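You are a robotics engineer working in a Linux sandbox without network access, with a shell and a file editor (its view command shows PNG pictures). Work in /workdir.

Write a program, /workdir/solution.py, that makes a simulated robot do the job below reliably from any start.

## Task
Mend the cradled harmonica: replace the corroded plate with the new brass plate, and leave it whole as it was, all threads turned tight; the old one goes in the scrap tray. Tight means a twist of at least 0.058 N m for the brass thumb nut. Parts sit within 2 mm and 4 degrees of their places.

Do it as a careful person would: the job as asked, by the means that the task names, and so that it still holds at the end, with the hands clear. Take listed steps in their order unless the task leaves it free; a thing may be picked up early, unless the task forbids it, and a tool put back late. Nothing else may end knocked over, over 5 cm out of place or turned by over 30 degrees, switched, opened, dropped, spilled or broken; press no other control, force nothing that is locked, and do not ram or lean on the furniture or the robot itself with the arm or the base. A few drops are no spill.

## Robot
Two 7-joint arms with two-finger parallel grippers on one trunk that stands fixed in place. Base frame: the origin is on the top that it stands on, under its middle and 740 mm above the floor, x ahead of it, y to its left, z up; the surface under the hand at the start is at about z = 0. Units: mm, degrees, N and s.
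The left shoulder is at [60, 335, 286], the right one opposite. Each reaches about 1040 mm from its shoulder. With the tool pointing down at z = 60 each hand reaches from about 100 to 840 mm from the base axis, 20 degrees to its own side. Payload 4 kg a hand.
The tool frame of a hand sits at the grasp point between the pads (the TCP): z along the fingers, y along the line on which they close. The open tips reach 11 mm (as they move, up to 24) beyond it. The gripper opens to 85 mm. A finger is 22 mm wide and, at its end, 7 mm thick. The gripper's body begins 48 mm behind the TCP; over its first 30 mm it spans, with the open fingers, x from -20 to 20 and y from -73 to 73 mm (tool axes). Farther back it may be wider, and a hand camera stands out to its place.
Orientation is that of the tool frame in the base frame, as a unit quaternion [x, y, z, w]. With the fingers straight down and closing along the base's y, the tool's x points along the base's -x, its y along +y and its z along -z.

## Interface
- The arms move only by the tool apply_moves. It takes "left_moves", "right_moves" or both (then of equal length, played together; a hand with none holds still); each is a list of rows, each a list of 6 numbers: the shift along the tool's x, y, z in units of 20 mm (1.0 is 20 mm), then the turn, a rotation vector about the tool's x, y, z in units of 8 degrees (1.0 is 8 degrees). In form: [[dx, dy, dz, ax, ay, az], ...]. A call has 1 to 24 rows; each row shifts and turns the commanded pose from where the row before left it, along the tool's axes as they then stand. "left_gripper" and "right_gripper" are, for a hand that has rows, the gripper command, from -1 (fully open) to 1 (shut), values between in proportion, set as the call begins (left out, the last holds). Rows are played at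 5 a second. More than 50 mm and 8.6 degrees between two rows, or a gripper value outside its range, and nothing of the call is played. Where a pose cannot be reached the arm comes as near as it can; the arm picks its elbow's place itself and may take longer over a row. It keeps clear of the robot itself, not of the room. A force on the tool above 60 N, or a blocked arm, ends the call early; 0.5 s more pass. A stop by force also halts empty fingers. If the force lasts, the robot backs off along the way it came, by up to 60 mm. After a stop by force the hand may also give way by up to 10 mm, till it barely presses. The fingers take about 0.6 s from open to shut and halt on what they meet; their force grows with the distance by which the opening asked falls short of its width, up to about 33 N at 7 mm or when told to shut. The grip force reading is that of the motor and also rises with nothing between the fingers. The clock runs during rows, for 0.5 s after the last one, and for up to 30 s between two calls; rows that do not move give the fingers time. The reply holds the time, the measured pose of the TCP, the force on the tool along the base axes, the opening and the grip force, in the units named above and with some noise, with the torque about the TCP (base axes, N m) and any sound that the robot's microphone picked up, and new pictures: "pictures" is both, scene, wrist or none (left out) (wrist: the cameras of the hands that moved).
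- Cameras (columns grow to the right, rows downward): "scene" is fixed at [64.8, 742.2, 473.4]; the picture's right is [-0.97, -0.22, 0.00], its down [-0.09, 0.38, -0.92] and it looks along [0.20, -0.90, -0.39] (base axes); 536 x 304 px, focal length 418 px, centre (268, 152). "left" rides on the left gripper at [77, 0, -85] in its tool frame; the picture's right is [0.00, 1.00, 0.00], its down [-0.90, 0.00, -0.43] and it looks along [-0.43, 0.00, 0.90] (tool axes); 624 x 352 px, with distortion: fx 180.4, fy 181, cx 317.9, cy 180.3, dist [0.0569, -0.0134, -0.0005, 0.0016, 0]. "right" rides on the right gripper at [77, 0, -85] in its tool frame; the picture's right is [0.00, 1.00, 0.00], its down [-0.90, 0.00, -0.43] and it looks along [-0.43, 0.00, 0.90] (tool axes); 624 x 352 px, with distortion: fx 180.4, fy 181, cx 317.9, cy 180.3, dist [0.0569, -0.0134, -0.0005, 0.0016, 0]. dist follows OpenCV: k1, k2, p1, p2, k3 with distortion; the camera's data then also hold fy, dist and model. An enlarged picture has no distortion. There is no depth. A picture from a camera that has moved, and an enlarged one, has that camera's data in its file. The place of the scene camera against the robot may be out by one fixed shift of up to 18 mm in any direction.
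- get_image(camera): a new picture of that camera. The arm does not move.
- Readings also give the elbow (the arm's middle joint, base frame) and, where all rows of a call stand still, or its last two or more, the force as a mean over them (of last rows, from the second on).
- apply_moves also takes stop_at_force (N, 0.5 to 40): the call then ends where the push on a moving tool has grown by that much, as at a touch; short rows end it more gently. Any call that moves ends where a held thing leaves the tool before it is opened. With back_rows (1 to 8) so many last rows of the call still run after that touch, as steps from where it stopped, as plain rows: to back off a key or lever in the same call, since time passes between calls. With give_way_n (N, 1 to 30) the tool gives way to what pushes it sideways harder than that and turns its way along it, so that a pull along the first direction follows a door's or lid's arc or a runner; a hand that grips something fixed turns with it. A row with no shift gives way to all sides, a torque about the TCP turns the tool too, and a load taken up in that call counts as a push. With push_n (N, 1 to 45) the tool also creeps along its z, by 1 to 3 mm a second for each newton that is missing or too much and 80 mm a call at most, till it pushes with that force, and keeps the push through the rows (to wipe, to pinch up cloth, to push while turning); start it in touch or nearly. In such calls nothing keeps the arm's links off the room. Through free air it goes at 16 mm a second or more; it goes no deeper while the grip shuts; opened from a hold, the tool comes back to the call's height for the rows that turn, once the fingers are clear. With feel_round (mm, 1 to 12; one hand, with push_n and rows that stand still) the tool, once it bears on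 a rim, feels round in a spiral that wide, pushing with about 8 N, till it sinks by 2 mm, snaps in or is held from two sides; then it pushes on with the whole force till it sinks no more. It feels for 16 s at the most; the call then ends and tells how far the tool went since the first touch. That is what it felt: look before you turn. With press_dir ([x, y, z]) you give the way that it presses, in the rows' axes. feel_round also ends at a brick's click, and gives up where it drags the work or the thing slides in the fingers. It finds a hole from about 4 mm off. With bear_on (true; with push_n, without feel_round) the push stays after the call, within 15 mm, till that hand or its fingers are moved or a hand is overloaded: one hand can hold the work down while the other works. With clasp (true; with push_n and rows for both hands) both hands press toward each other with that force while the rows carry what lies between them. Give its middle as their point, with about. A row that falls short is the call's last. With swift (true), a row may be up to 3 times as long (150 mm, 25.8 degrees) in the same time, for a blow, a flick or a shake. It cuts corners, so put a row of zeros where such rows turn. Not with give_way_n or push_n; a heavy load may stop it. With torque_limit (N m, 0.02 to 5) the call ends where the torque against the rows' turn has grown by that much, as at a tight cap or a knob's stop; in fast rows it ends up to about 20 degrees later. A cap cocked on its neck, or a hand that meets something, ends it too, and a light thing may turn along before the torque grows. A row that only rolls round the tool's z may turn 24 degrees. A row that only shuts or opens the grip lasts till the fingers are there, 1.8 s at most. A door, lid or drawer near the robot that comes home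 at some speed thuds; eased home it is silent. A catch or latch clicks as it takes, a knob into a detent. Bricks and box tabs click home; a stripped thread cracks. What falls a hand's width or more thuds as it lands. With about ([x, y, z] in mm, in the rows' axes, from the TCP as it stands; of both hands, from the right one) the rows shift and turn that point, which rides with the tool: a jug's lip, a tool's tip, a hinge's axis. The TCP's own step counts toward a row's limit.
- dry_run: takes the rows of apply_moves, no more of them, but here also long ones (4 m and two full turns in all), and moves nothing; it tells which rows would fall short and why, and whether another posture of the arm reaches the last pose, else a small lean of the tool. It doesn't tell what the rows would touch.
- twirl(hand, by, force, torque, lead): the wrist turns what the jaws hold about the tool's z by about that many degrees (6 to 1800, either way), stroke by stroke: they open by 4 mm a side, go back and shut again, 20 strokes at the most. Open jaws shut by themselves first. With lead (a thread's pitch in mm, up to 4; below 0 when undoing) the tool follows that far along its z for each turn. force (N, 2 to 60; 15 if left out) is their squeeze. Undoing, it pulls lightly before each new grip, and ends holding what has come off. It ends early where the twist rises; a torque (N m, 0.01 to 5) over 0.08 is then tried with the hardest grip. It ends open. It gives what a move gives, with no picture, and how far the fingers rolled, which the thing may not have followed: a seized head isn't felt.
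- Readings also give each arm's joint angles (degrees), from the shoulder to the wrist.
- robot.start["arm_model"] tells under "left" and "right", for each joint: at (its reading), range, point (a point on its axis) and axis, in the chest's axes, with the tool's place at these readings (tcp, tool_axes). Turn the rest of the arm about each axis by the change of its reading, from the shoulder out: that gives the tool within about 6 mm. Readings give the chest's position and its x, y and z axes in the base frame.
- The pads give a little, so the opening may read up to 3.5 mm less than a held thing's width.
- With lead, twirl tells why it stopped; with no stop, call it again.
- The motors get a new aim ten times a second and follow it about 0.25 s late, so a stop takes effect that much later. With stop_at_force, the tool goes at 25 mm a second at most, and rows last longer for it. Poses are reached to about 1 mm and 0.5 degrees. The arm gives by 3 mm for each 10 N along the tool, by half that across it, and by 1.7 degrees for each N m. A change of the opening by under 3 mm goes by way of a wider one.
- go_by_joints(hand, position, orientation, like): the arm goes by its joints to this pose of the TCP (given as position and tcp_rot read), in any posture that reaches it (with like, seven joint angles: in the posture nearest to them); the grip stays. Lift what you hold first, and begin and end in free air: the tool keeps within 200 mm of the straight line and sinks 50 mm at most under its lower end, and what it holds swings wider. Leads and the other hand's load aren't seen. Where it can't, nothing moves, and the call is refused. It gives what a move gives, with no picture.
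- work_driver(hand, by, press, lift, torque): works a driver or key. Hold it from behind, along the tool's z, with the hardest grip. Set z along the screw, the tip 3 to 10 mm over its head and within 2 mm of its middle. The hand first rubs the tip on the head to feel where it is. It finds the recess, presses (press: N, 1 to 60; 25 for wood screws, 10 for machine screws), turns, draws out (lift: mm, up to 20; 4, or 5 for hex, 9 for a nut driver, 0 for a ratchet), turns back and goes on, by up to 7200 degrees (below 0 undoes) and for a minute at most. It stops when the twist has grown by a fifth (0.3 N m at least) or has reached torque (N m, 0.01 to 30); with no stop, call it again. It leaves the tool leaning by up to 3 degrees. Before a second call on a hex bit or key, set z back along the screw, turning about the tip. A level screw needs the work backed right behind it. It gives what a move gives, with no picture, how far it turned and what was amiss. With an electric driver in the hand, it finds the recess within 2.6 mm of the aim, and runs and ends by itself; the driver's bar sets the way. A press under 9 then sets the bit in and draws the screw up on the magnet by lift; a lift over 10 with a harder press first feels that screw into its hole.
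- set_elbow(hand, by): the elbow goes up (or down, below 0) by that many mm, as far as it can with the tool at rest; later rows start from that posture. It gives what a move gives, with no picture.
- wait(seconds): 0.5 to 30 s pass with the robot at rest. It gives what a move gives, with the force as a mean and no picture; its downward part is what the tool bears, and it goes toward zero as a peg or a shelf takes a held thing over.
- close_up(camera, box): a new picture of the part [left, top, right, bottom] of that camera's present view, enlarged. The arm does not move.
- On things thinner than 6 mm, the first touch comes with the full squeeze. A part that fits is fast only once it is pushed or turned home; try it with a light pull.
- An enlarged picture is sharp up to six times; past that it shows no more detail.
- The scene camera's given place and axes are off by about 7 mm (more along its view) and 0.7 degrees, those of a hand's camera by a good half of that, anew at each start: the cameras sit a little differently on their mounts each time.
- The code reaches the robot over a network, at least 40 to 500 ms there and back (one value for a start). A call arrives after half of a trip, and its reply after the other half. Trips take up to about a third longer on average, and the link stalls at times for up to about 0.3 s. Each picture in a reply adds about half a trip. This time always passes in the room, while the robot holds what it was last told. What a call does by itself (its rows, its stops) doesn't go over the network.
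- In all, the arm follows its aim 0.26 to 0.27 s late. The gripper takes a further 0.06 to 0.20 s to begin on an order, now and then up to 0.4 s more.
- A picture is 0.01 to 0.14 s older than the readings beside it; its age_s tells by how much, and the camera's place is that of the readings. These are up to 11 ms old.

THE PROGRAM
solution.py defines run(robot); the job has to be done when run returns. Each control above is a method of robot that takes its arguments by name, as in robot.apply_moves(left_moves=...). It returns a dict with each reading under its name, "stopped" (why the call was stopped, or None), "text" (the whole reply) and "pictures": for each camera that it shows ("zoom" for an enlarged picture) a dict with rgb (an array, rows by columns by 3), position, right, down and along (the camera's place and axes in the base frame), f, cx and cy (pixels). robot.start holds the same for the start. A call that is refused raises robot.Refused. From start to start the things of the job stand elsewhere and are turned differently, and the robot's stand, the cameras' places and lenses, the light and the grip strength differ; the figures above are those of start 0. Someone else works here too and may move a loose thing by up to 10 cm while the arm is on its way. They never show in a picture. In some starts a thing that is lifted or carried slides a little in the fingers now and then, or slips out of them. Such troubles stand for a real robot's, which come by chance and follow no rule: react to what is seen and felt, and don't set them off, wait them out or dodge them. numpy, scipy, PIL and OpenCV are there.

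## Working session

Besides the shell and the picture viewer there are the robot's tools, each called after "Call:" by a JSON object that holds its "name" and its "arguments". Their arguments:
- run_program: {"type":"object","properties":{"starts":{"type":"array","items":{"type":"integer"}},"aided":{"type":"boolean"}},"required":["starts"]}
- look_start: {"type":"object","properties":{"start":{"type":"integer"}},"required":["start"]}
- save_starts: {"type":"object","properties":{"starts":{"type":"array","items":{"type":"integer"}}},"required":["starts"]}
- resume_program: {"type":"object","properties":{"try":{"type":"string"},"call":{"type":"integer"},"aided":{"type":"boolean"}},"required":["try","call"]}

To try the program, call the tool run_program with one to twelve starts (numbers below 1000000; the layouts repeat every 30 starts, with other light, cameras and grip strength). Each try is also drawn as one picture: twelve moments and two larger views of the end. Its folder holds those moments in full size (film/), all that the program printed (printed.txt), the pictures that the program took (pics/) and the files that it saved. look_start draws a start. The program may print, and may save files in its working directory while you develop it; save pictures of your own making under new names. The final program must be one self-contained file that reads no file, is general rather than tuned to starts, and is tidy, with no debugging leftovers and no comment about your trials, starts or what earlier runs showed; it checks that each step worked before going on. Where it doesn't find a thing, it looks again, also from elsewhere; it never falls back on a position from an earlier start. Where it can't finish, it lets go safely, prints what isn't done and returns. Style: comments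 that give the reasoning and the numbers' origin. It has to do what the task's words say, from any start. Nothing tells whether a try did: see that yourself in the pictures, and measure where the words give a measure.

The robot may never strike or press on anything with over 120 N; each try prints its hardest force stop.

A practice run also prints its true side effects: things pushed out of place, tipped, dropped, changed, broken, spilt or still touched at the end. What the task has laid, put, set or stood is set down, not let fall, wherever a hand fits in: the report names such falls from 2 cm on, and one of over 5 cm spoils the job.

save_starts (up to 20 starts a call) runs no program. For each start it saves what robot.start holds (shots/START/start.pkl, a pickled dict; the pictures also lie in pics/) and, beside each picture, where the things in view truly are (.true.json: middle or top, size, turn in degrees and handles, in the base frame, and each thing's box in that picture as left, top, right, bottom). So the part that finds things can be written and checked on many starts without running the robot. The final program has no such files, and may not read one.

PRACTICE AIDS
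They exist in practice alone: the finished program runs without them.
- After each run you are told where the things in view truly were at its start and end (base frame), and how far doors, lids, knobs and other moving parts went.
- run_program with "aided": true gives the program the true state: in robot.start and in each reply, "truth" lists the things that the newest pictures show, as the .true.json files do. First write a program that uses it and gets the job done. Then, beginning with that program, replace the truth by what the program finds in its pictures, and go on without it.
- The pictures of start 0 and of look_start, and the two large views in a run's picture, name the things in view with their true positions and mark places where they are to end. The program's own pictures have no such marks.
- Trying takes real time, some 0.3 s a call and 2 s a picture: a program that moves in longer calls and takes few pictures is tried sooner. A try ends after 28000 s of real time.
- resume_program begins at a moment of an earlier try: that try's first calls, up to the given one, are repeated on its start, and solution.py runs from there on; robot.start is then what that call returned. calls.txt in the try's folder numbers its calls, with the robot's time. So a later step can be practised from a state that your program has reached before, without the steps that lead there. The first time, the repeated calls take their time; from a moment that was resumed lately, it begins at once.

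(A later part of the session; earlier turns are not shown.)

View /workdir/pics/m1.png

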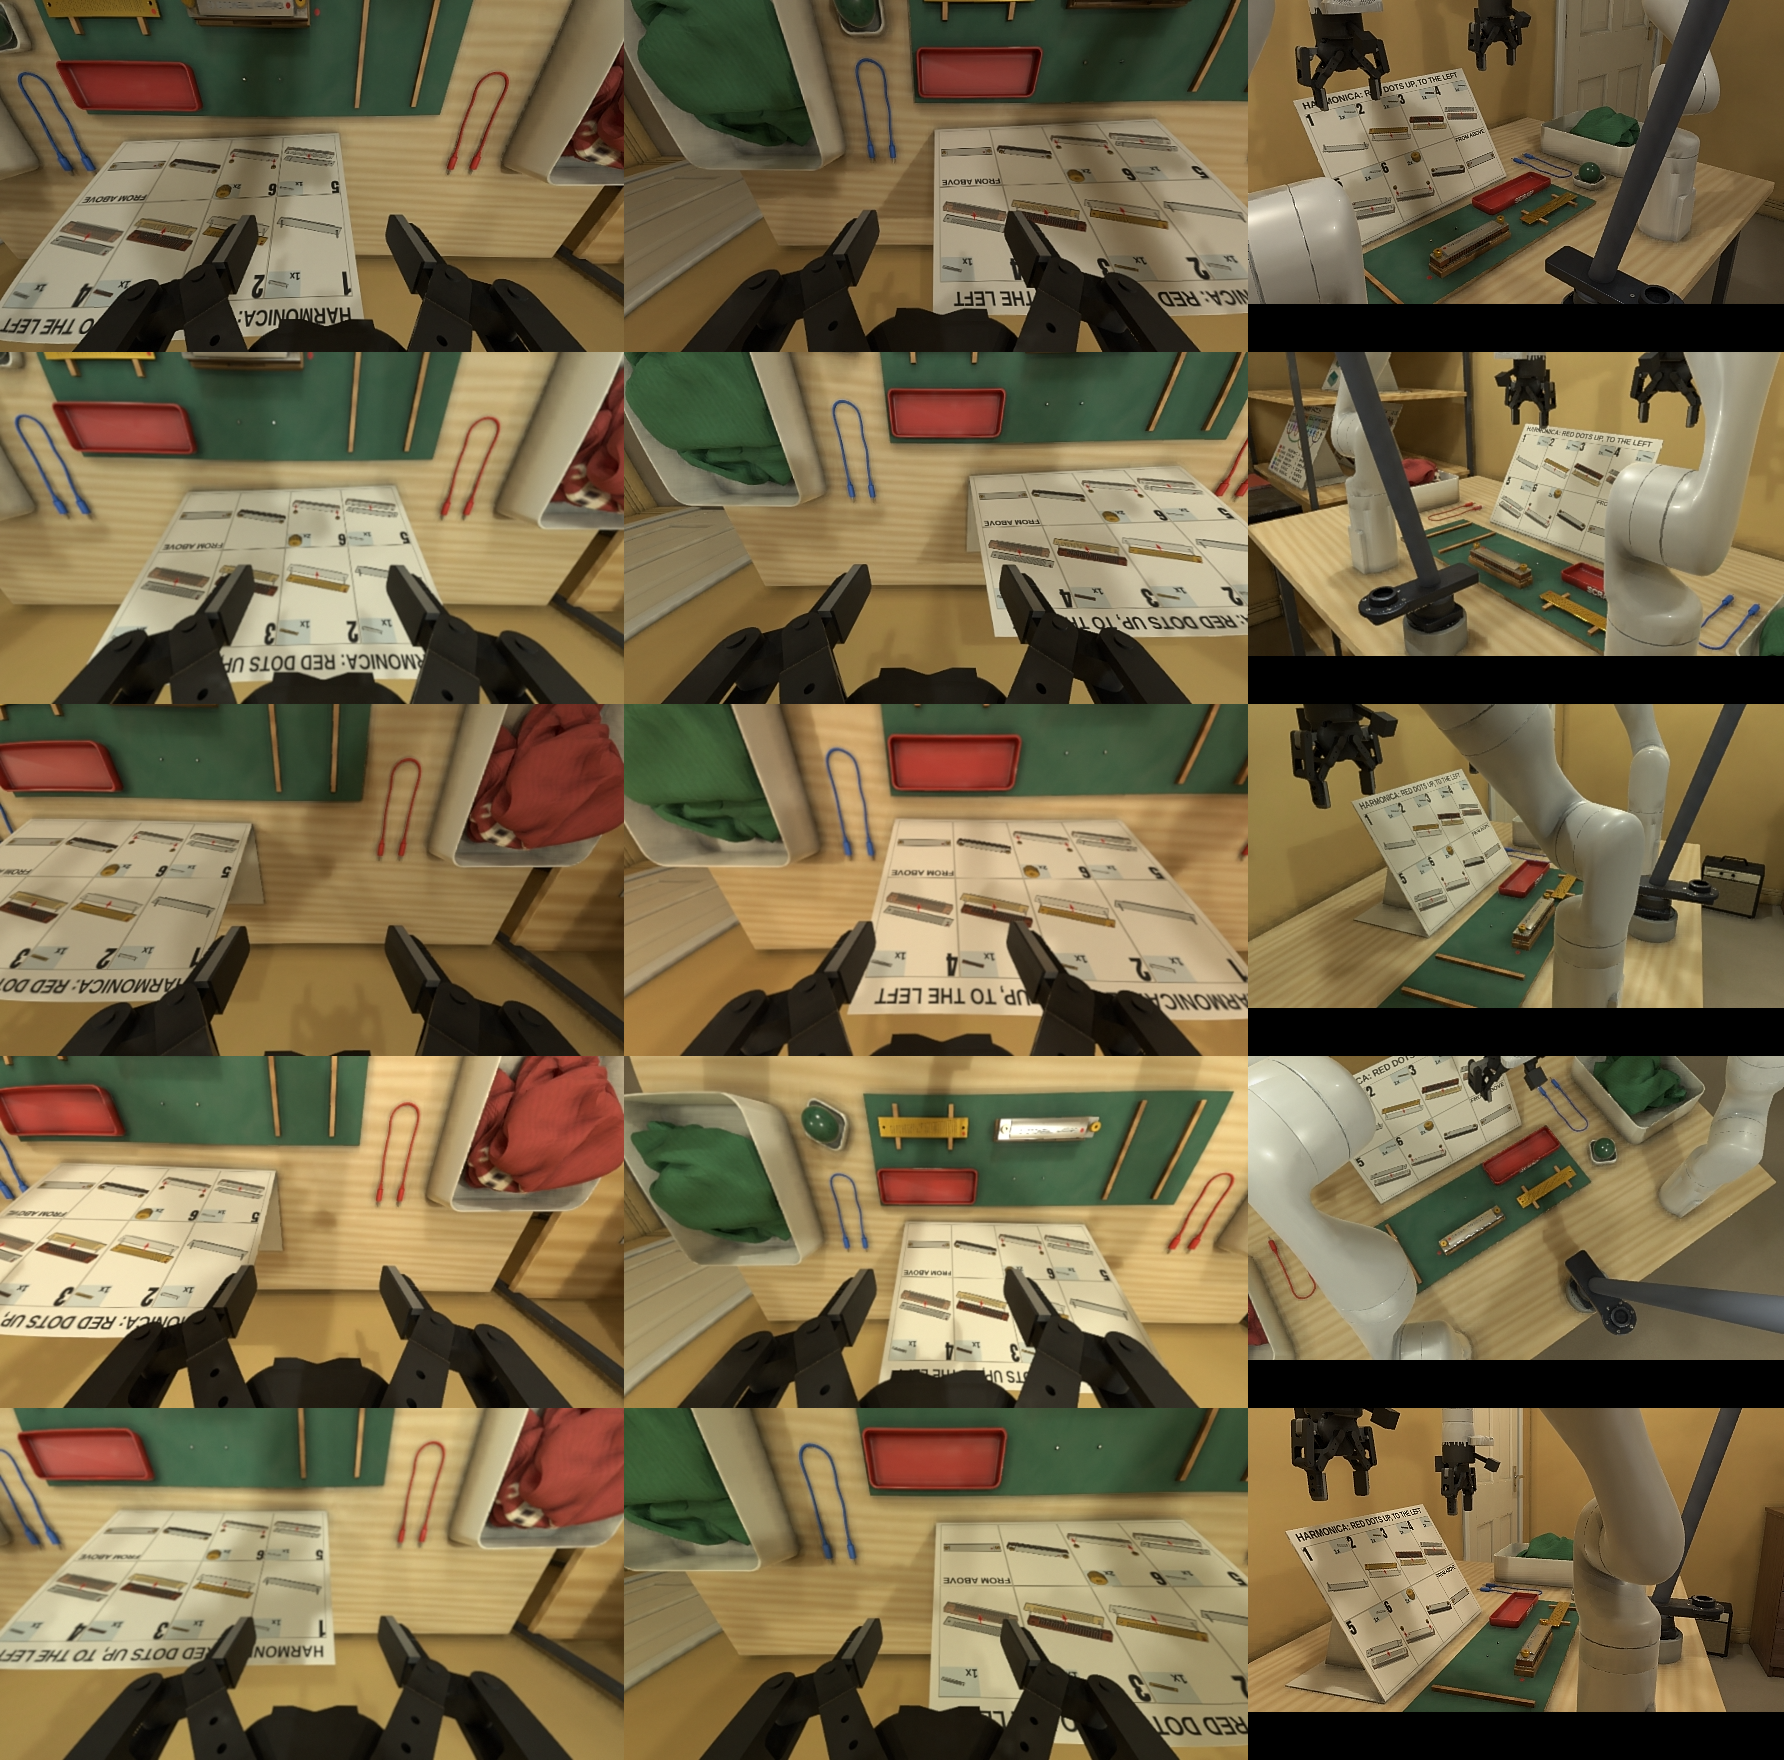

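```bash
mkdir -p /workdir/dev; cd /workdir; cat > dev/lib0.py <<'E'
import numpy as np, cv2, json
from scipy.spatial.transform import Rotation as Rot
def down(yaw=0, pitch=0, roll=0):
    # tool pointing down, x -> -base x at yaw 0
    return Rot.from_euler('z',yaw,degrees=True)*Rot.from_quat([0,1,0,0])*Rot.from_euler('y',pitch,degrees=True)*Rot.from_euler('x',roll,degrees=True)
class Arm:
    def __init__(s,robot,side):
        s.r=robot; s.side=side; s.last=robot.start
    @property
    def p(s): return np.array(s.last[s.side+'_position'],float)
    @property
    def R(s): return Rot.from_quat(s.last[s.side+'_tcp_rot'])
    def rows(s,p,R,step=40,astep=8):
        p0,R0=s.p,s.R
        rv=(R0.inv()*R).as_rotvec()
        n=max(1,int(np.ceil(max(np.linalg.norm(np.array(p)-p0)/step,np.degrees(np.linalg.norm(rv))/astep))))
        rows=[]
        for i in range(n):
            Ri=R0*Rot.from_rotvec(rv*i/n)
            rows.append(list(Ri.inv().apply((np.array(p)-p0)/n)/20)+list(np.degrees(rv)/n/8))
        return [[float(x) for x in r] for r in rows]
    def call(s,rows,grip=None,**k):
        a={s.side+'_moves':rows}
        if grip is not None: a[s.side+'_gripper']=float(grip)
        s.last=s.r.apply_moves(**a,**k)
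        return s.last
    def go(s,p,R=None,grip=None,step=40,astep=8,**k):
        R=s.R if R is None else R
        rows=s.rows(p,R,step,astep)
        while rows:
            s.call(rows[:24],grip,**k); rows=rows[24:]
            if s.last['stopped']: break
        s.show('go %s'%np.round(p,1))
        return s.last
    def show(s,tag=''):
        l=s.last;d=s.side
        print(tag,'| t',l['clock'],'p',l[d+'_position'],'F',l[d+'_ft_force'],'T',l[d+'_torque'],'w',l[d+'_grip_width'],'g',l[d+'_grasp_force'],'stop',l['stopped'])
E
cat > dev/e1.py <<'E'
def run(robot):
    R=Arm(robot,'right'); L=Arm(robot,'left')
    r=robot.close_up(camera='right',box=[270,130,624,340]); print(r['text']); print({k:v for k,v in r['pictures']['zoom'].items() if k!='rgb'},r['pictures']['zoom']['rgb'].shape)
    R.go([330,-20,250],down(0))
    print(R.last['text'])
    r=robot.get_image(camera='right')
    R.go([270,60,200],down(0,-30))
    r=robot.get_image(camera='right')
    robot.close_up(camera='right',box=[100,0,524,240])
    R.go([217,95,100],down(0))
    print(R.last['text'])
    r=robot.get_image(camera='right')
    robot.close_up(camera='right',box=[200,110,440,245])
    robot.close_up(camera='right',box=[200,140,304,200])
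    robot.close_up(camera='right',box=[340,140,444,200])
    R.go([212,-120,80],down(0))
    r=robot.get_image(camera='right')
    robot.close_up(camera='right',box=[200,110,440,245])
    R.go([317,95,80],down(0))
    r=robot.get_image(camera='right')
    robot.close_up(camera='right',box=[200,110,440,245])
E
cat dev/lib0.py dev/e1.py > solution.py
```

```text
(no output)
```

Call:
{"name": "run_program", "arguments": {"starts": [0], "aided": true}}

```text
start 0: the program ran to its end; ended at 13 s after 17 calls; force stops 0; side effects: none; picture: runs/003_start0/film.png
truly, at the start (base frame, mm): brass plate middle [212.0, -120.0, 18.0], turned -90.0 degrees; wooden comb middle [217.0, 95.0, 33.0], turned -90.0 degrees; silver plate middle [217.0, 95.0, 39.0], turned -90.0 degrees; top cover middle [217.0, 95.0, 43.0], turned -90.0 degrees; brass thumb nut middle [217.0, 168.0, 47.0], turned -90.0 degrees; brass thumb nut middle [217.0, 22.0, 47.0], turned -90.0 degrees; corroded plate middle [217.0, 95.0, 28.0], turned -90.0 degrees; harp scrap top [317.0, -115.0, 13.0], turned -90.0 degrees; scrap tray middle [317.0, -115.0, 19.0], turned -90.0 degrees; harmonica leaflet middle [505.0, 90.0, 133.0], turned -97.0 degrees; repair board middle [262.0, 95.0, 13.0], turned -90.0 degrees; blue plug middle [459.0, -278.0, 6.0], turned -90.0 degrees; blue patch lead middle [362.0, -301.0, 3.0]; trackball ball middle [214.0, -299.0, 31.0], turned 101.0 degrees; blue plug middle [459.0, -323.0, 6.0], turned -90.0 degrees; small white dish middle [214.0, -299.0, 10.0], turned -79.0 degrees
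truly, at the end (base frame, mm): brass plate middle [212.0, -120.0, 18.0], turned -90.0 degrees; wooden comb middle [217.0, 95.0, 33.0], turned -90.0 degrees; silver plate middle [217.0, 95.0, 39.0], turned -90.0 degrees; top cover middle [217.0, 95.0, 43.0], turned -90.0 degrees; brass thumb nut middle [217.0, 168.0, 47.0], turned -90.0 degrees; brass thumb nut middle [217.0, 22.0, 47.0], turned -90.0 degrees; corroded plate middle [217.0, 95.0, 28.0], turned -90.0 degrees; harp scrap top [317.0, -115.0, 13.0], turned -90.0 degrees; repair board middle [262.0, 95.0, 13.0], turned -90.0 degrees; harmonica leaflet middle [505.0, 90.0, 133.0], turned -97.0 degrees; scrap tray middle [317.0, -115.0, 19.0], turned -90.0 degrees; red patch lead middle [362.0, 492.0, 3.0]; red plug middle [459.0, 469.0, 6.0], turned -90.0 degrees; blue patch lead middle [362.0, -301.0, 3.0]; blue plug middle [459.0, -278.0, 6.0], turned -90.0 degrees; trackball ball middle [214.0, -299.0, 31.0], turned 101.0 degrees
1.72 times; it has an f, cx and cy of its own
{'position': array([289.6, -80.9, 408. ]), 'right': array([-7.0e-04,  1.0e+00, -1.7e-03]), 'down': array([0.903 , 0.0013, 0.4296]), 'along': array([ 0.4296, -0.0013, -0.903 ]), 'f': 310.2, 'cx': 101.8, 'cy': 85.5, 'age_s': 0.063} (350, 624, 3)
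go [330 -20 250] | t 1.9 p [331.1, -20.8, 251.8] F [0.1, 0.1, 0.9] T [-0.01, 0.06, 0.02] w 85.2 g 0.0 stop None
clock: 1.9
left_position: [374.5, 267.2, 360.4]
left_tcp_rot: [-0.001, 1.0, 0.0, 0.0]
left_ft_force: [-0.7, -0.6, -0.8]
left_torque: [-0.02, 0.01, -0.01]
left_grip_width: 85.2
left_grasp_force: 0.1
left_joint angles: [2.9, 1.4, -8.4, 95.3, 0.2, 83.3, 168.6]
left_elbow: [69.7, 335.5, 706.8]
right_position: [331.1, -20.8, 251.8]
right_tcp_rot: [-0.001, 1.0, -0.001, 0.0]
right_ft_force: [0.1, 0.1, 0.9]
right_torque: [-0.01, 0.06, 0.02]
right_grip_width: 85.2
right_grasp_force: 0.0
right_joint angles: [34.3, 18.4, -19.1, 96.2, 6.5, 66.5, 125.0]
right_elbow: [171.4, -259.8, 685.4]
right joints allow a turn about the tool's z of: [360.0, -110.0]
chest position: [-0.2, -0.1, 285.9]
chest axes: [[1.0, 0.0, 0.0], [0.0, 1.0, 0.0], [0.0, 0.0, 1.0]]
go [270  60 200] | t 3.9 p [270.0, 60.9, 200.0] F [-0.4, 0.0, 0.2] T [-0.02, 0.02, 0.03] w 85.2 g 0.0 stop None
go [217  95 100] | t 6.2 p [215.6, 97.2, 97.6] F [0.7, 0.6, 0.7] T [0.03, -0.03, -0.02] w 85.2 g 0.0 stop None
clock: 6.2
left_position: [374.4, 267.2, 360.5]
left_tcp_rot: [0.0, 1.0, 0.0, 0.0]
left_ft_force: [-0.3, 1.0, -0.1]
left_torque: [-0.02, 0.0, 0.02]
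left_grip_width: 85.2
left_grasp_force: 0.1
left_joint angles: [2.9, 1.4, -8.4, 95.3, 0.2, 83.3, 168.6]
left_elbow: [71.8, 338.8, 705.7]
right_position: [215.6, 97.2, 97.6]
right_tcp_rot: [0.001, 1.0, 0.003, 0.002]
right_ft_force: [0.7, 0.6, 0.7]
right_torque: [0.03, -0.03, -0.02]
right_grip_width: 85.2
right_grasp_force: 0.0
right_joint angles: [64.4, 34.5, -8.1, 102.1, 6.8, 43.5, 103.9]
right_elbow: [165.5, -120.1, 634.3]
right joints allow a turn about the tool's z of: [260.0, -120.0]
chest position: [-0.2, -0.1, 285.9]
chest axes: [[1.0, 0.0, 0.0], [0.0, 1.0, 0.0], [0.0, 0.0, 1.0]]
go [ 212 -120   80] | t 9.7 p [213.7, -121.2, 80.1] F [-0.2, -0.5, 0.8] T [-0.02, -0.01, 0.01] w 85.2 g 0.0 stop None
go [317  95  80] | t 12.5 p [313.0, 96.0, 77.3] F [-0.6, 0.5, 0.5] T [-0.04, -0.01, 0.0] w 85.2 g 0.1 stop None
```

```bash
cd /workdir; ls -R runs/003_start0; cat runs/003_start0/calls.txt; head -20 runs/003_start0/printed.txt
```

```text
runs/003_start0:
calls.txt
film
film.png
pics
printed.txt
solution.py

runs/003_start0/film:
00_0s.png
01_0s.png
02_6s.png
03_6s.png
04_6s.png
05_6s.png
06_13s.png
07_13s.png
08_13s.png
09_13s.png
10_13s.png
11_13s.png

runs/003_start0/pics:
000_left.json
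000_left.png
000_right.json
000_right.png
000_scene.json
000_scene.png
001_zoom.json
001_zoom.png
003_right.json
003_right.png
005_right.json
005_right.png
006_zoom.json
006_zoom.png
009_right.json
009_right.png
010_zoom.json
010_zoom.png
011_zoom.json
011_zoom.png
012_zoom.json
012_zoom.png
014_right.json
014_right.png
015_zoom.json
015_zoom.png
018_right.json
018_right.png
019_zoom.json
019_zoom.png
1 0.2 s close_up
2 1.9 s apply_moves
3 2.1 s get_image
4 3.9 s apply_moves
5 4.2 s get_image
6 4.5 s close_up
7 6.2 s apply_moves
8 6.4 s get_image
9 6.7 s close_up
10 7.1 s close_up
11 7.5 s close_up
12 9.7 s apply_moves
13 9.9 s get_image
14 10.3 s close_up
15 12.5 s apply_moves
16 12.8 s get_image
17 13.2 s close_up
1.72 times; it has an f, cx and cy of its own
{'position': array([289.6, -80.9, 408. ]), 'right': array([-7.0e-04,  1.0e+00, -1.7e-03]), 'down': array([0.903 , 0.0013, 0.4296]), 'along': array([ 0.4296, -0.0013, -0.903 ]), 'f': 310.2, 'cx': 101.8, 'cy': 85.5, 'age_s': 0.063} (350, 624, 3)
go [330 -20 250] | t 1.9 p [331.1, -20.8, 251.8] F [0.1, 0.1, 0.9] T [-0.01, 0.06, 0.02] w 85.2 g 0.0 stop None
clock: 1.9
left_position: [374.5, 267.2, 360.4]
left_tcp_rot: [-0.001, 1.0, 0.0, 0.0]
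left_ft_force: [-0.7, -0.6, -0.8]
left_torque: [-0.02, 0.01, -0.01]
left_grip_width: 85.2
left_grasp_force: 0.1
left_joint angles: [2.9, 1.4, -8.4, 95.3, 0.2, 83.3, 168.6]
left_elbow: [69.7, 335.5, 706.8]
right_position: [331.1, -20.8, 251.8]
right_tcp_rot: [-0.001, 1.0, -0.001, 0.0]
right_ft_force: [0.1, 0.1, 0.9]
right_torque: [-0.01, 0.06, 0.02]
right_grip_width: 85.2
right_grasp_force: 0.0
right_joint angles: [34.3, 18.4, -19.1, 96.2, 6.5, 66.5, 125.0]
right_elbow: [171.4, -259.8, 685.4]
```

```bash
cd /workdir; cat > mont.py <<'E'
import sys
from PIL import Image, ImageDraw
def mont(files,out,cols=2,rot=False,scale=1):
    ims=[Image.open(f).convert('RGB') for f in files]
    if rot: ims=[i.rotate(180) for i in ims]
    if scale!=1: ims=[i.resize((int(i.width*scale),int(i.height*scale)),Image.LANCZOS) for i in ims]
    w=max(i.width for i in ims);h=max(i.height for i in ims)
    W=Image.new('RGB',(w*cols,h*((len(ims)+cols-1)//cols)))
    for k,(i,f) in enumerate(zip(ims,files)):
        ImageDraw.Draw(i).text((3,3),'/'.join(f.split('/')[-3:]).replace('pics/',''),fill=(255,0,255))
        W.paste(i,(w*(k%cols),h*(k//cols)))
    W.save(out)
if __name__=='__main__':
    a=sys.argv[1:]; rot='-r' in a; a=[x for x in a if x!='-r']
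    cols=2;scale=1
    if a[0].startswith('-c'): cols=int(a[0][2:]); a=a[1:]
    if a[0].startswith('-s'): scale=float(a[0][2:]); a=a[1:]
    mont(a[1:],a[0],cols,rot,scale)
E
P=runs/003_start0/pics; python3 mont.py -r -c1 -s2 pics/a.png $P/001_zoom.png $P/006_zoom.png;  python3 mont.py -c2 -s1.3 pics/b.png $P/003_right.png $P/009_right.png $P/010_zoom.png $P/011_zoom.png $P/012_zoom.png $P/015_zoom.png $P/018_right.png $P/019_zoom.png
```

```text
(no output)
```

View /workdir/pics/a.png

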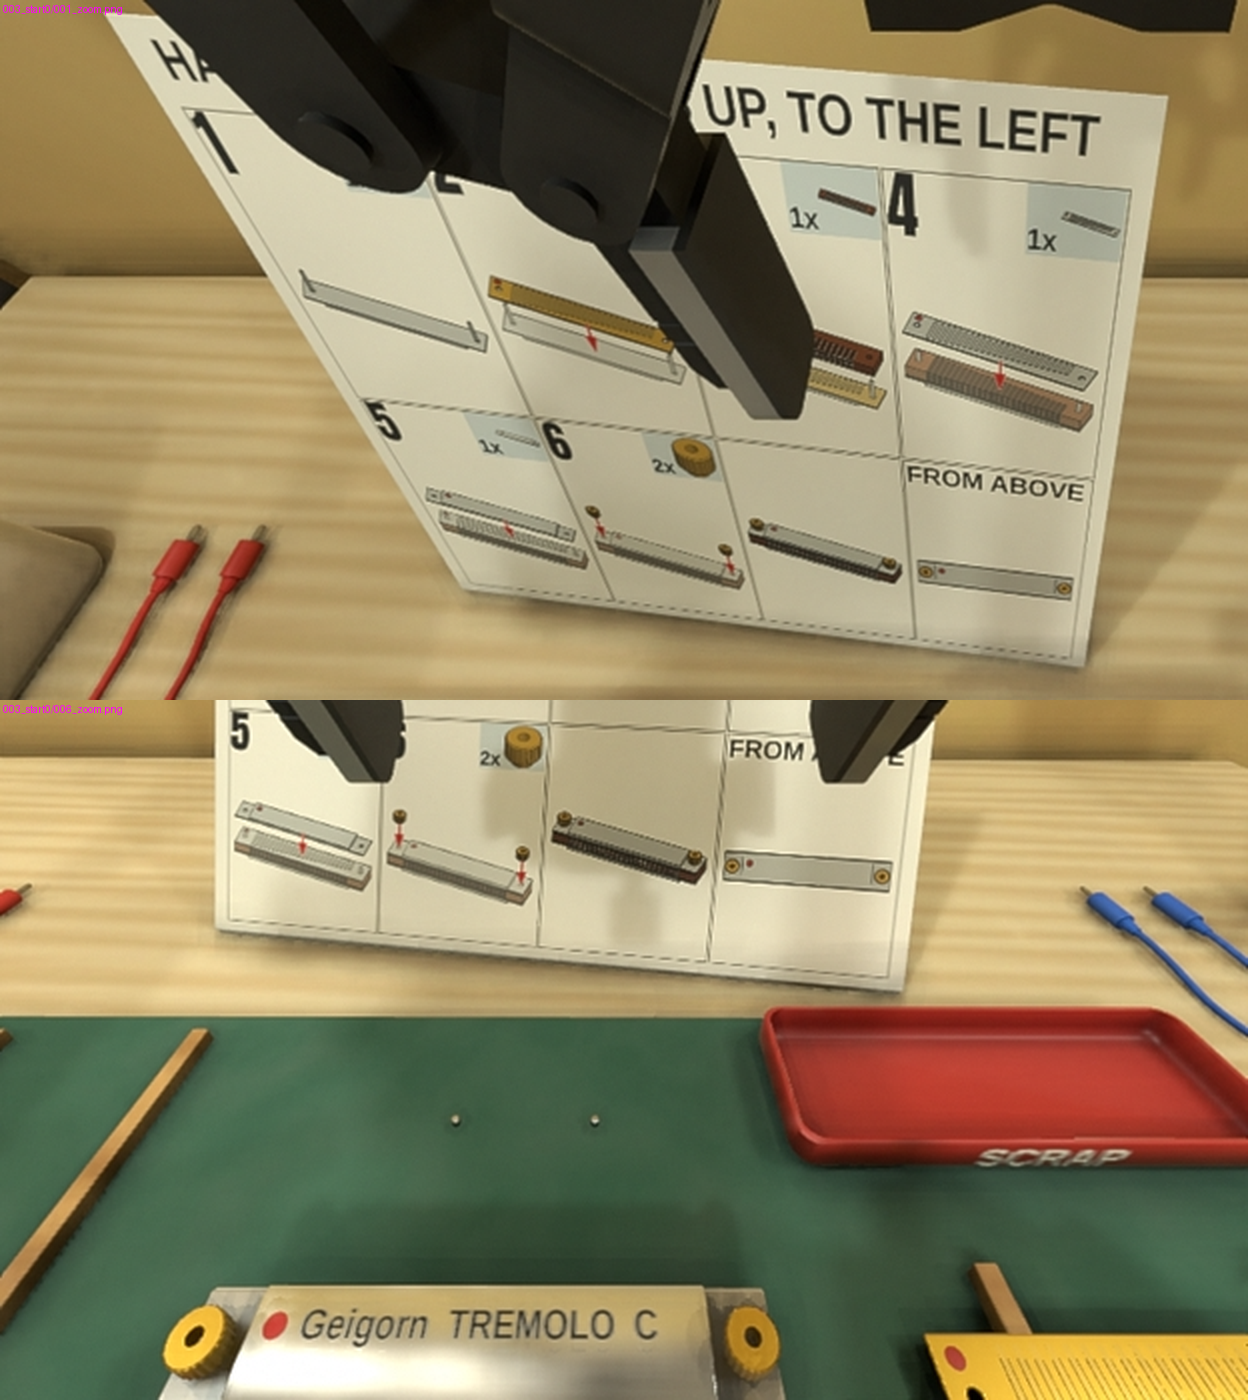

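View /workdir/pics/b.png

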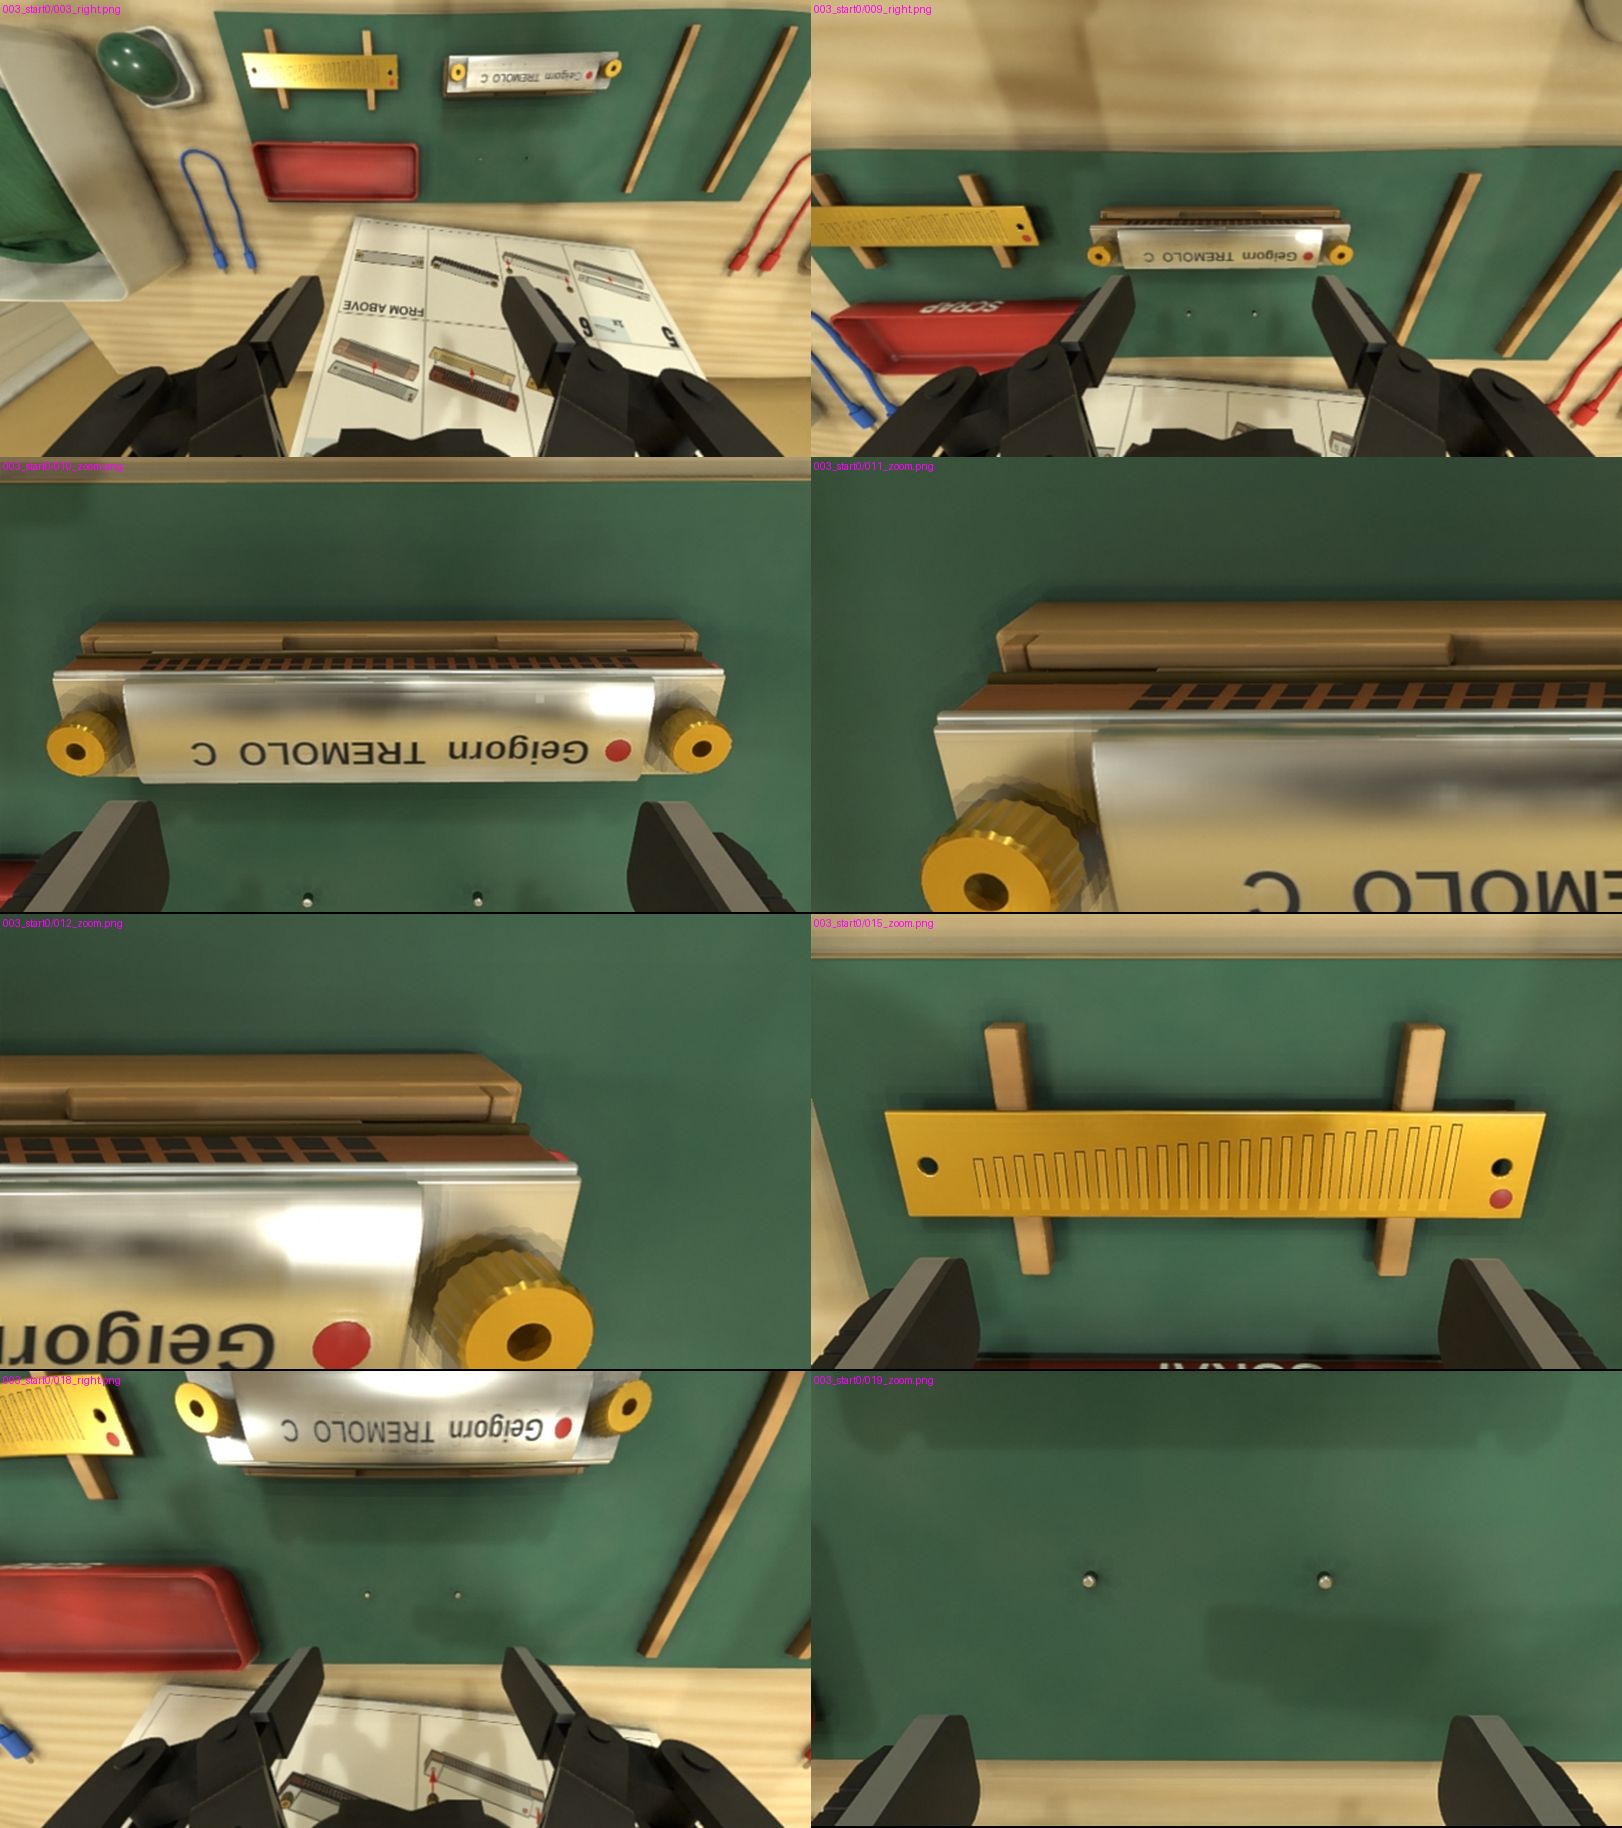

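```bash
cd /workdir; cat > dev/lib1.py <<'E'
import numpy as np, cv2, json, time
from scipy.spatial.transform import Rotation as Rot
np.set_printoptions(precision=2,suppress=True,linewidth=150)
def down(yaw=0, pitch=0, roll=0):
    return Rot.from_euler('z',yaw,degrees=True)*Rot.from_quat([0,1,0,0])*Rot.from_euler('y',pitch,degrees=True)*Rot.from_euler('x',roll,degrees=True)
def G(w): return 1-2*w/85.
class Arm:
    def __init__(s,robot,side):
        s.r=robot; s.side=side; s.last=robot.start; s.sync()
    def sync(s): s.cp=s.p; s.cR=s.R
    @property
    def p(s): return np.array(s.last[s.side+'_position'],float)
    @property
    def R(s): return Rot.from_quat(s.last[s.side+'_tcp_rot'])
    def rows(s,p,R,step=40,astep=8):
        p0,R0=s.cp,s.cR
        rv=(R0.inv()*R).as_rotvec()
        n=max(1,int(np.ceil(max(np.linalg.norm(np.array(p)-p0)/step,np.degrees(np.linalg.norm(rv))/astep))))
        rows=[]
        for i in range(n):
            Ri=R0*Rot.from_rotvec(rv*i/n)
            rows.append(list(Ri.inv().apply((np.array(p)-p0)/n)/20)+list(np.degrees(rv)/n/8))
        return [[float(x) for x in r] for r in rows]
    def call(s,rows,grip=None,**k):
        a={s.side+'_moves':rows}
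        if grip is not None: a[s.side+'_gripper']=float(grip)
        s.last=s.r.apply_moves(**a,**k)
        return s.last
    def go(s,p,R=None,grip=None,step=40,astep=8,settle=2,**k):
        R=s.cR if R is None else R
        rows=s.rows(p,R,step,astep)+[[0]*6]*settle
        s.cp=np.array(p,float); s.cR=R
        while rows:
            s.call(rows[:24],grip,**k); rows=rows[24:]
            if s.last['stopped']: s.sync(); break
        s.show('go %s'%np.round(p,1))
        return s.last
    def still(s,n=2,grip=None,**k):
        s.call([[0]*6]*n,grip,**k); s.show('still')
    def wait(s,t):
        s.last=s.r.wait(seconds=t); s.show('wait')
    def show(s,tag=''):
        l=s.last;d=s.side
        print(tag,'| t',l['clock'],'p',l[d+'_position'],'dR',np.degrees((s.R*s.cR.inv()).as_rotvec()),'F',l[d+'_ft_force'],'T',l[d+'_torque'],'w',l[d+'_grip_width'],'g',l[d+'_grasp_force'],'stop',l['stopped'], s.extra())
    def extra(s):
        ls=[x for x in s.last['text'].split('\n') if not x.startswith(('left_','right_','clock','chest','left joints','right joints'))]
        return ls
    def zoom(s,P,half=40,ar=352/624):
        pic=s.r.get_image(camera=s.side)['pictures'][s.side] if not hasattr(s,'K') else None
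        if pic is not None: s.K=pic
        q=s.R.inv().apply(np.array(P)-s.p)-[77,0,-85]
        x=q[1]; y=q@[-.903,0,-.43]; z=q@[-.43,0,.903]
        u=317.9+180.4*x/z; v=180.3+181*y/z; h=180.4*half/z
        return s.r.close_up(camera=s.side,box=[int(max(0,u-h)),int(max(0,v-h*ar)),int(min(624,u+h)),int(min(352,v+h*ar))])
def tr(r,names=('plate','comb','cover','nut')):
    for x in r.get('truth',[]):
        if any(n in x['name'] for n in names): print('   T',x['name'],x.get('centre'),x.get('yaw'),x.get('tilt'),x.get('foot_top_z'),{k:v for k,v in x.items() if k not in('name','centre','yaw','tilt','foot_top_z','box','size')})
E
cat > dev/e2.py <<'E'
def run(robot):
    t0=time.time()
    R=Arm(robot,'right'); L=Arm(robot,'left')
    L.go([330,480,330])
    R.go([300,0,150],down(0),settle=0)
    for i in range(3): R.wait(.5)
    R.still(2)
    # tip reach against opening, on the board top
    for w in [85,60,40,30,14,0]:
        R.go([290,60,42],grip=G(w),settle=3)
        R.go([290,60,10],stop_at_force=3,step=1.5,settle=0)
        R.wait(.5)
        R.go([290,60,42])
    print(time.time()-t0)
    R.go([290,60,120],grip=-1)
    # side view from -y along the harmonica and from the +x side
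    R.go([200,95,90],down(0,-25))
    R.zoom([217,95,35],100)
    R.zoom([217,22,35],30)
    R.zoom([217,95,25],40)
    R.go([217,0,90],down(90,0))
    R.zoom([217,22,35],40)
    R.go([217,95,90],down(90,0))
    r=robot.get_image(camera='right'); tr(r)
    print(R.last['text'])
    R.go([217,-40,70],down(90,-35))
    r=robot.get_image(camera='right')
    R.zoom([217,22,35],40)
    print(time.time()-t0)
E
cat dev/lib1.py dev/e2.py > solution.py
```

```text
(no output)
```

Call:
{"name": "run_program", "arguments": {"starts": [0], "aided": true}}

```text
start 0: the program ran to its end; ended at 72 s after 43 calls; force stops 0; side effects: none; picture: runs/004_start0/film.png
truly, at the start (base frame, mm): brass plate middle [212.0, -120.0, 18.0], turned -90.0 degrees; wooden comb middle [217.0, 95.0, 33.0], turned -90.0 degrees; silver plate middle [217.0, 95.0, 39.0], turned -90.0 degrees; top cover middle [217.0, 95.0, 43.0], turned -90.0 degrees; brass thumb nut middle [217.0, 168.0, 47.0], turned -90.0 degrees; brass thumb nut middle [217.0, 22.0, 47.0], turned -90.0 degrees; corroded plate middle [217.0, 95.0, 28.0], turned -90.0 degrees; harp scrap top [317.0, -115.0, 13.0], turned -90.0 degrees; scrap tray middle [317.0, -115.0, 19.0], turned -90.0 degrees; harmonica leaflet middle [505.0, 90.0, 133.0], turned -97.0 degrees; repair board middle [262.0, 95.0, 13.0], turned -90.0 degrees; blue plug middle [459.0, -278.0, 6.0], turned -90.0 degrees; blue patch lead middle [362.0, -301.0, 3.0]; trackball ball middle [214.0, -299.0, 31.0], turned 101.0 degrees; blue plug middle [459.0, -323.0, 6.0], turned -90.0 degrees; small white dish middle [214.0, -299.0, 10.0], turned -79.0 degrees
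truly, at the end (base frame, mm): brass plate middle [212.0, -120.0, 18.0], turned -90.0 degrees; wooden comb middle [217.0, 95.0, 33.0], turned -90.0 degrees; silver plate middle [217.0, 95.0, 39.0], turned -90.0 degrees; top cover middle [217.0, 95.0, 43.0], turned -90.0 degrees; brass thumb nut middle [217.0, 168.0, 47.0], turned -90.0 degrees; brass thumb nut middle [217.0, 22.0, 47.0], turned -90.0 degrees; corroded plate middle [217.0, 95.0, 28.0], turned -90.0 degrees; harp scrap top [317.0, -115.0, 13.0], turned -90.0 degrees; lower cover middle [217.0, 95.0, 34.0], turned -90.0 degrees; repair board middle [262.0, 95.0, 13.0], turned -90.0 degrees; scrap tray middle [317.0, -115.0, 19.0], turned -90.0 degrees; trackball ball middle [214.0, -299.0, 31.0], turned 101.0 degrees; small white dish middle [214.0, -299.0, 10.0], turned -79.0 degrees; harmonica leaflet middle [505.0, 90.0, 133.0], turned -97.0 degrees; blue patch lead middle [362.0, -301.0, 3.0]; red patch lead middle [362.0, 492.0, 3.0]
ine, as far along as the tool got"]
wait | t 55.7 p [290.8, 60.3, 36.7] dR [ 0.    0.   -0.11] F [-0.6, 0.2, 1.1] T [0.0, -0.05, 0.0] w 0.1 g 24.2 stop None []
go [290  60  42] | t 57.1 p [289.9, 60.7, 41.7] dR [ 0.    0.   -0.11] F [-0.4, 0.7, -0.6] T [0.02, -0.05, 0.01] w 0.1 g 24.3 stop None []
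42.01006603240967
go [290  60 120] | t 58.6 p [289.2, 60.0, 116.7] dR [ 0.23 -0.11 -0.  ] F [-0.3, 0.2, -0.3] T [0.02, 0.02, 0.0] w 85.1 g 0.1 stop None []
go [200  95  90] | t 60.7 p [198.1, 95.8, 89.6] dR [ 0.11 -0.07  0.02] F [-0.1, 0.2, -0.7] T [-0.02, 0.02, 0.0] w 85.1 g 0.0 stop None []
go [217   0  90] | t 65.8 p [214.4, 0.8, 90.1] dR [-0. -0.  0.] F [0.2, 0.6, -0.2] T [0.01, 0.01, -0.03] w 85.1 g 0.2 stop None []
go [217  95  90] | t 67.9 p [214.3, 97.9, 86.9] dR [-0.   -0.16 -0.08] F [0.4, 0.3, 0.6] T [-0.01, -0.03, 0.03] w 85.1 g 0.0 stop None []
   T brass plate [212.0, -120.0, 18.0] -90.0 0 [17.0, 19.0] {}
   T wooden comb [217.0, 95.0, 33.0] -90.0 0 [28.0, 38.0] {}
   T silver plate [217.0, 95.0, 39.0] -90.0 0 [38.0, 40.0] {}
   T top cover [217.0, 95.0, 43.0] -90.0 0 [40.0, 46.0] {}
   T brass thumb nut [217.0, 168.0, 47.0] -90.0 0 [41.0, 52.0] {}
   T brass thumb nut [217.0, 22.0, 47.0] -90.0 0 [41.0, 52.0] {}
   T corroded plate [217.0, 95.0, 28.0] -90.0 0 [27.0, 28.0] {}
   T lower cover [217.0, 95.0, 34.0] -90.0 0 [21.0, 48.0] {}
clock: 67.9
left_position: [330.7, 479.9, 329.7]
left_tcp_rot: [0.0, 1.0, 0.0, 0.0]
left_ft_force: [0.9, 0.0, -0.1]
left_mean force: [0.06, -0.1, -0.1]
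left_torque: [0.0, -0.03, 0.02]
left_grip_width: 85.2
left_grasp_force: 0.0
left_joint angles: [-87.8, 45.3, -114.2, 100.6, 41.0, 99.0, 152.9]
left_elbow: [56.2, 626.5, 585.0]
right_position: [214.3, 97.9, 86.9]
right_tcp_rot: [-0.707, 0.708, -0.001, 0.001]
right_ft_force: [0.4, 0.3, 0.6]
right_mean force: [0.11, 0.32, -0.27]
right_torque: [-0.01, -0.03, 0.03]
right_grip_width: 85.1
right_grasp_force: 0.0
right_joint angles: [41.1, 45.0, -46.5, 101.2, 40.7, 52.1, 164.2]
right_elbow: [288.4, -140.1, 585.1]
right joints allow a turn about the tool's z of: [360.0, -30.0]
chest position: [-0.2, -0.1, 285.9]
chest axes: [[1.0, 0.0, 0.0], [0.0, 1.0, 0.0], [0.0, 0.0, 1.0]]
go [217 -40  70] | t 71.7 p [217.4, -15.9, 72.8] dR [-6.51  0.02 -0.08] F [-0.4, -0.2, 0.4] T [0.01, -0.02, 0.02] w 85.1 g 0.0 stop None ['right hand out of reach, approached as far as the arm can: row 5 (row 5: joint 4 at its end (1 is at the shoulder); short by 23.0 mm and 6.0 degrees)']
56.020341873168945
```

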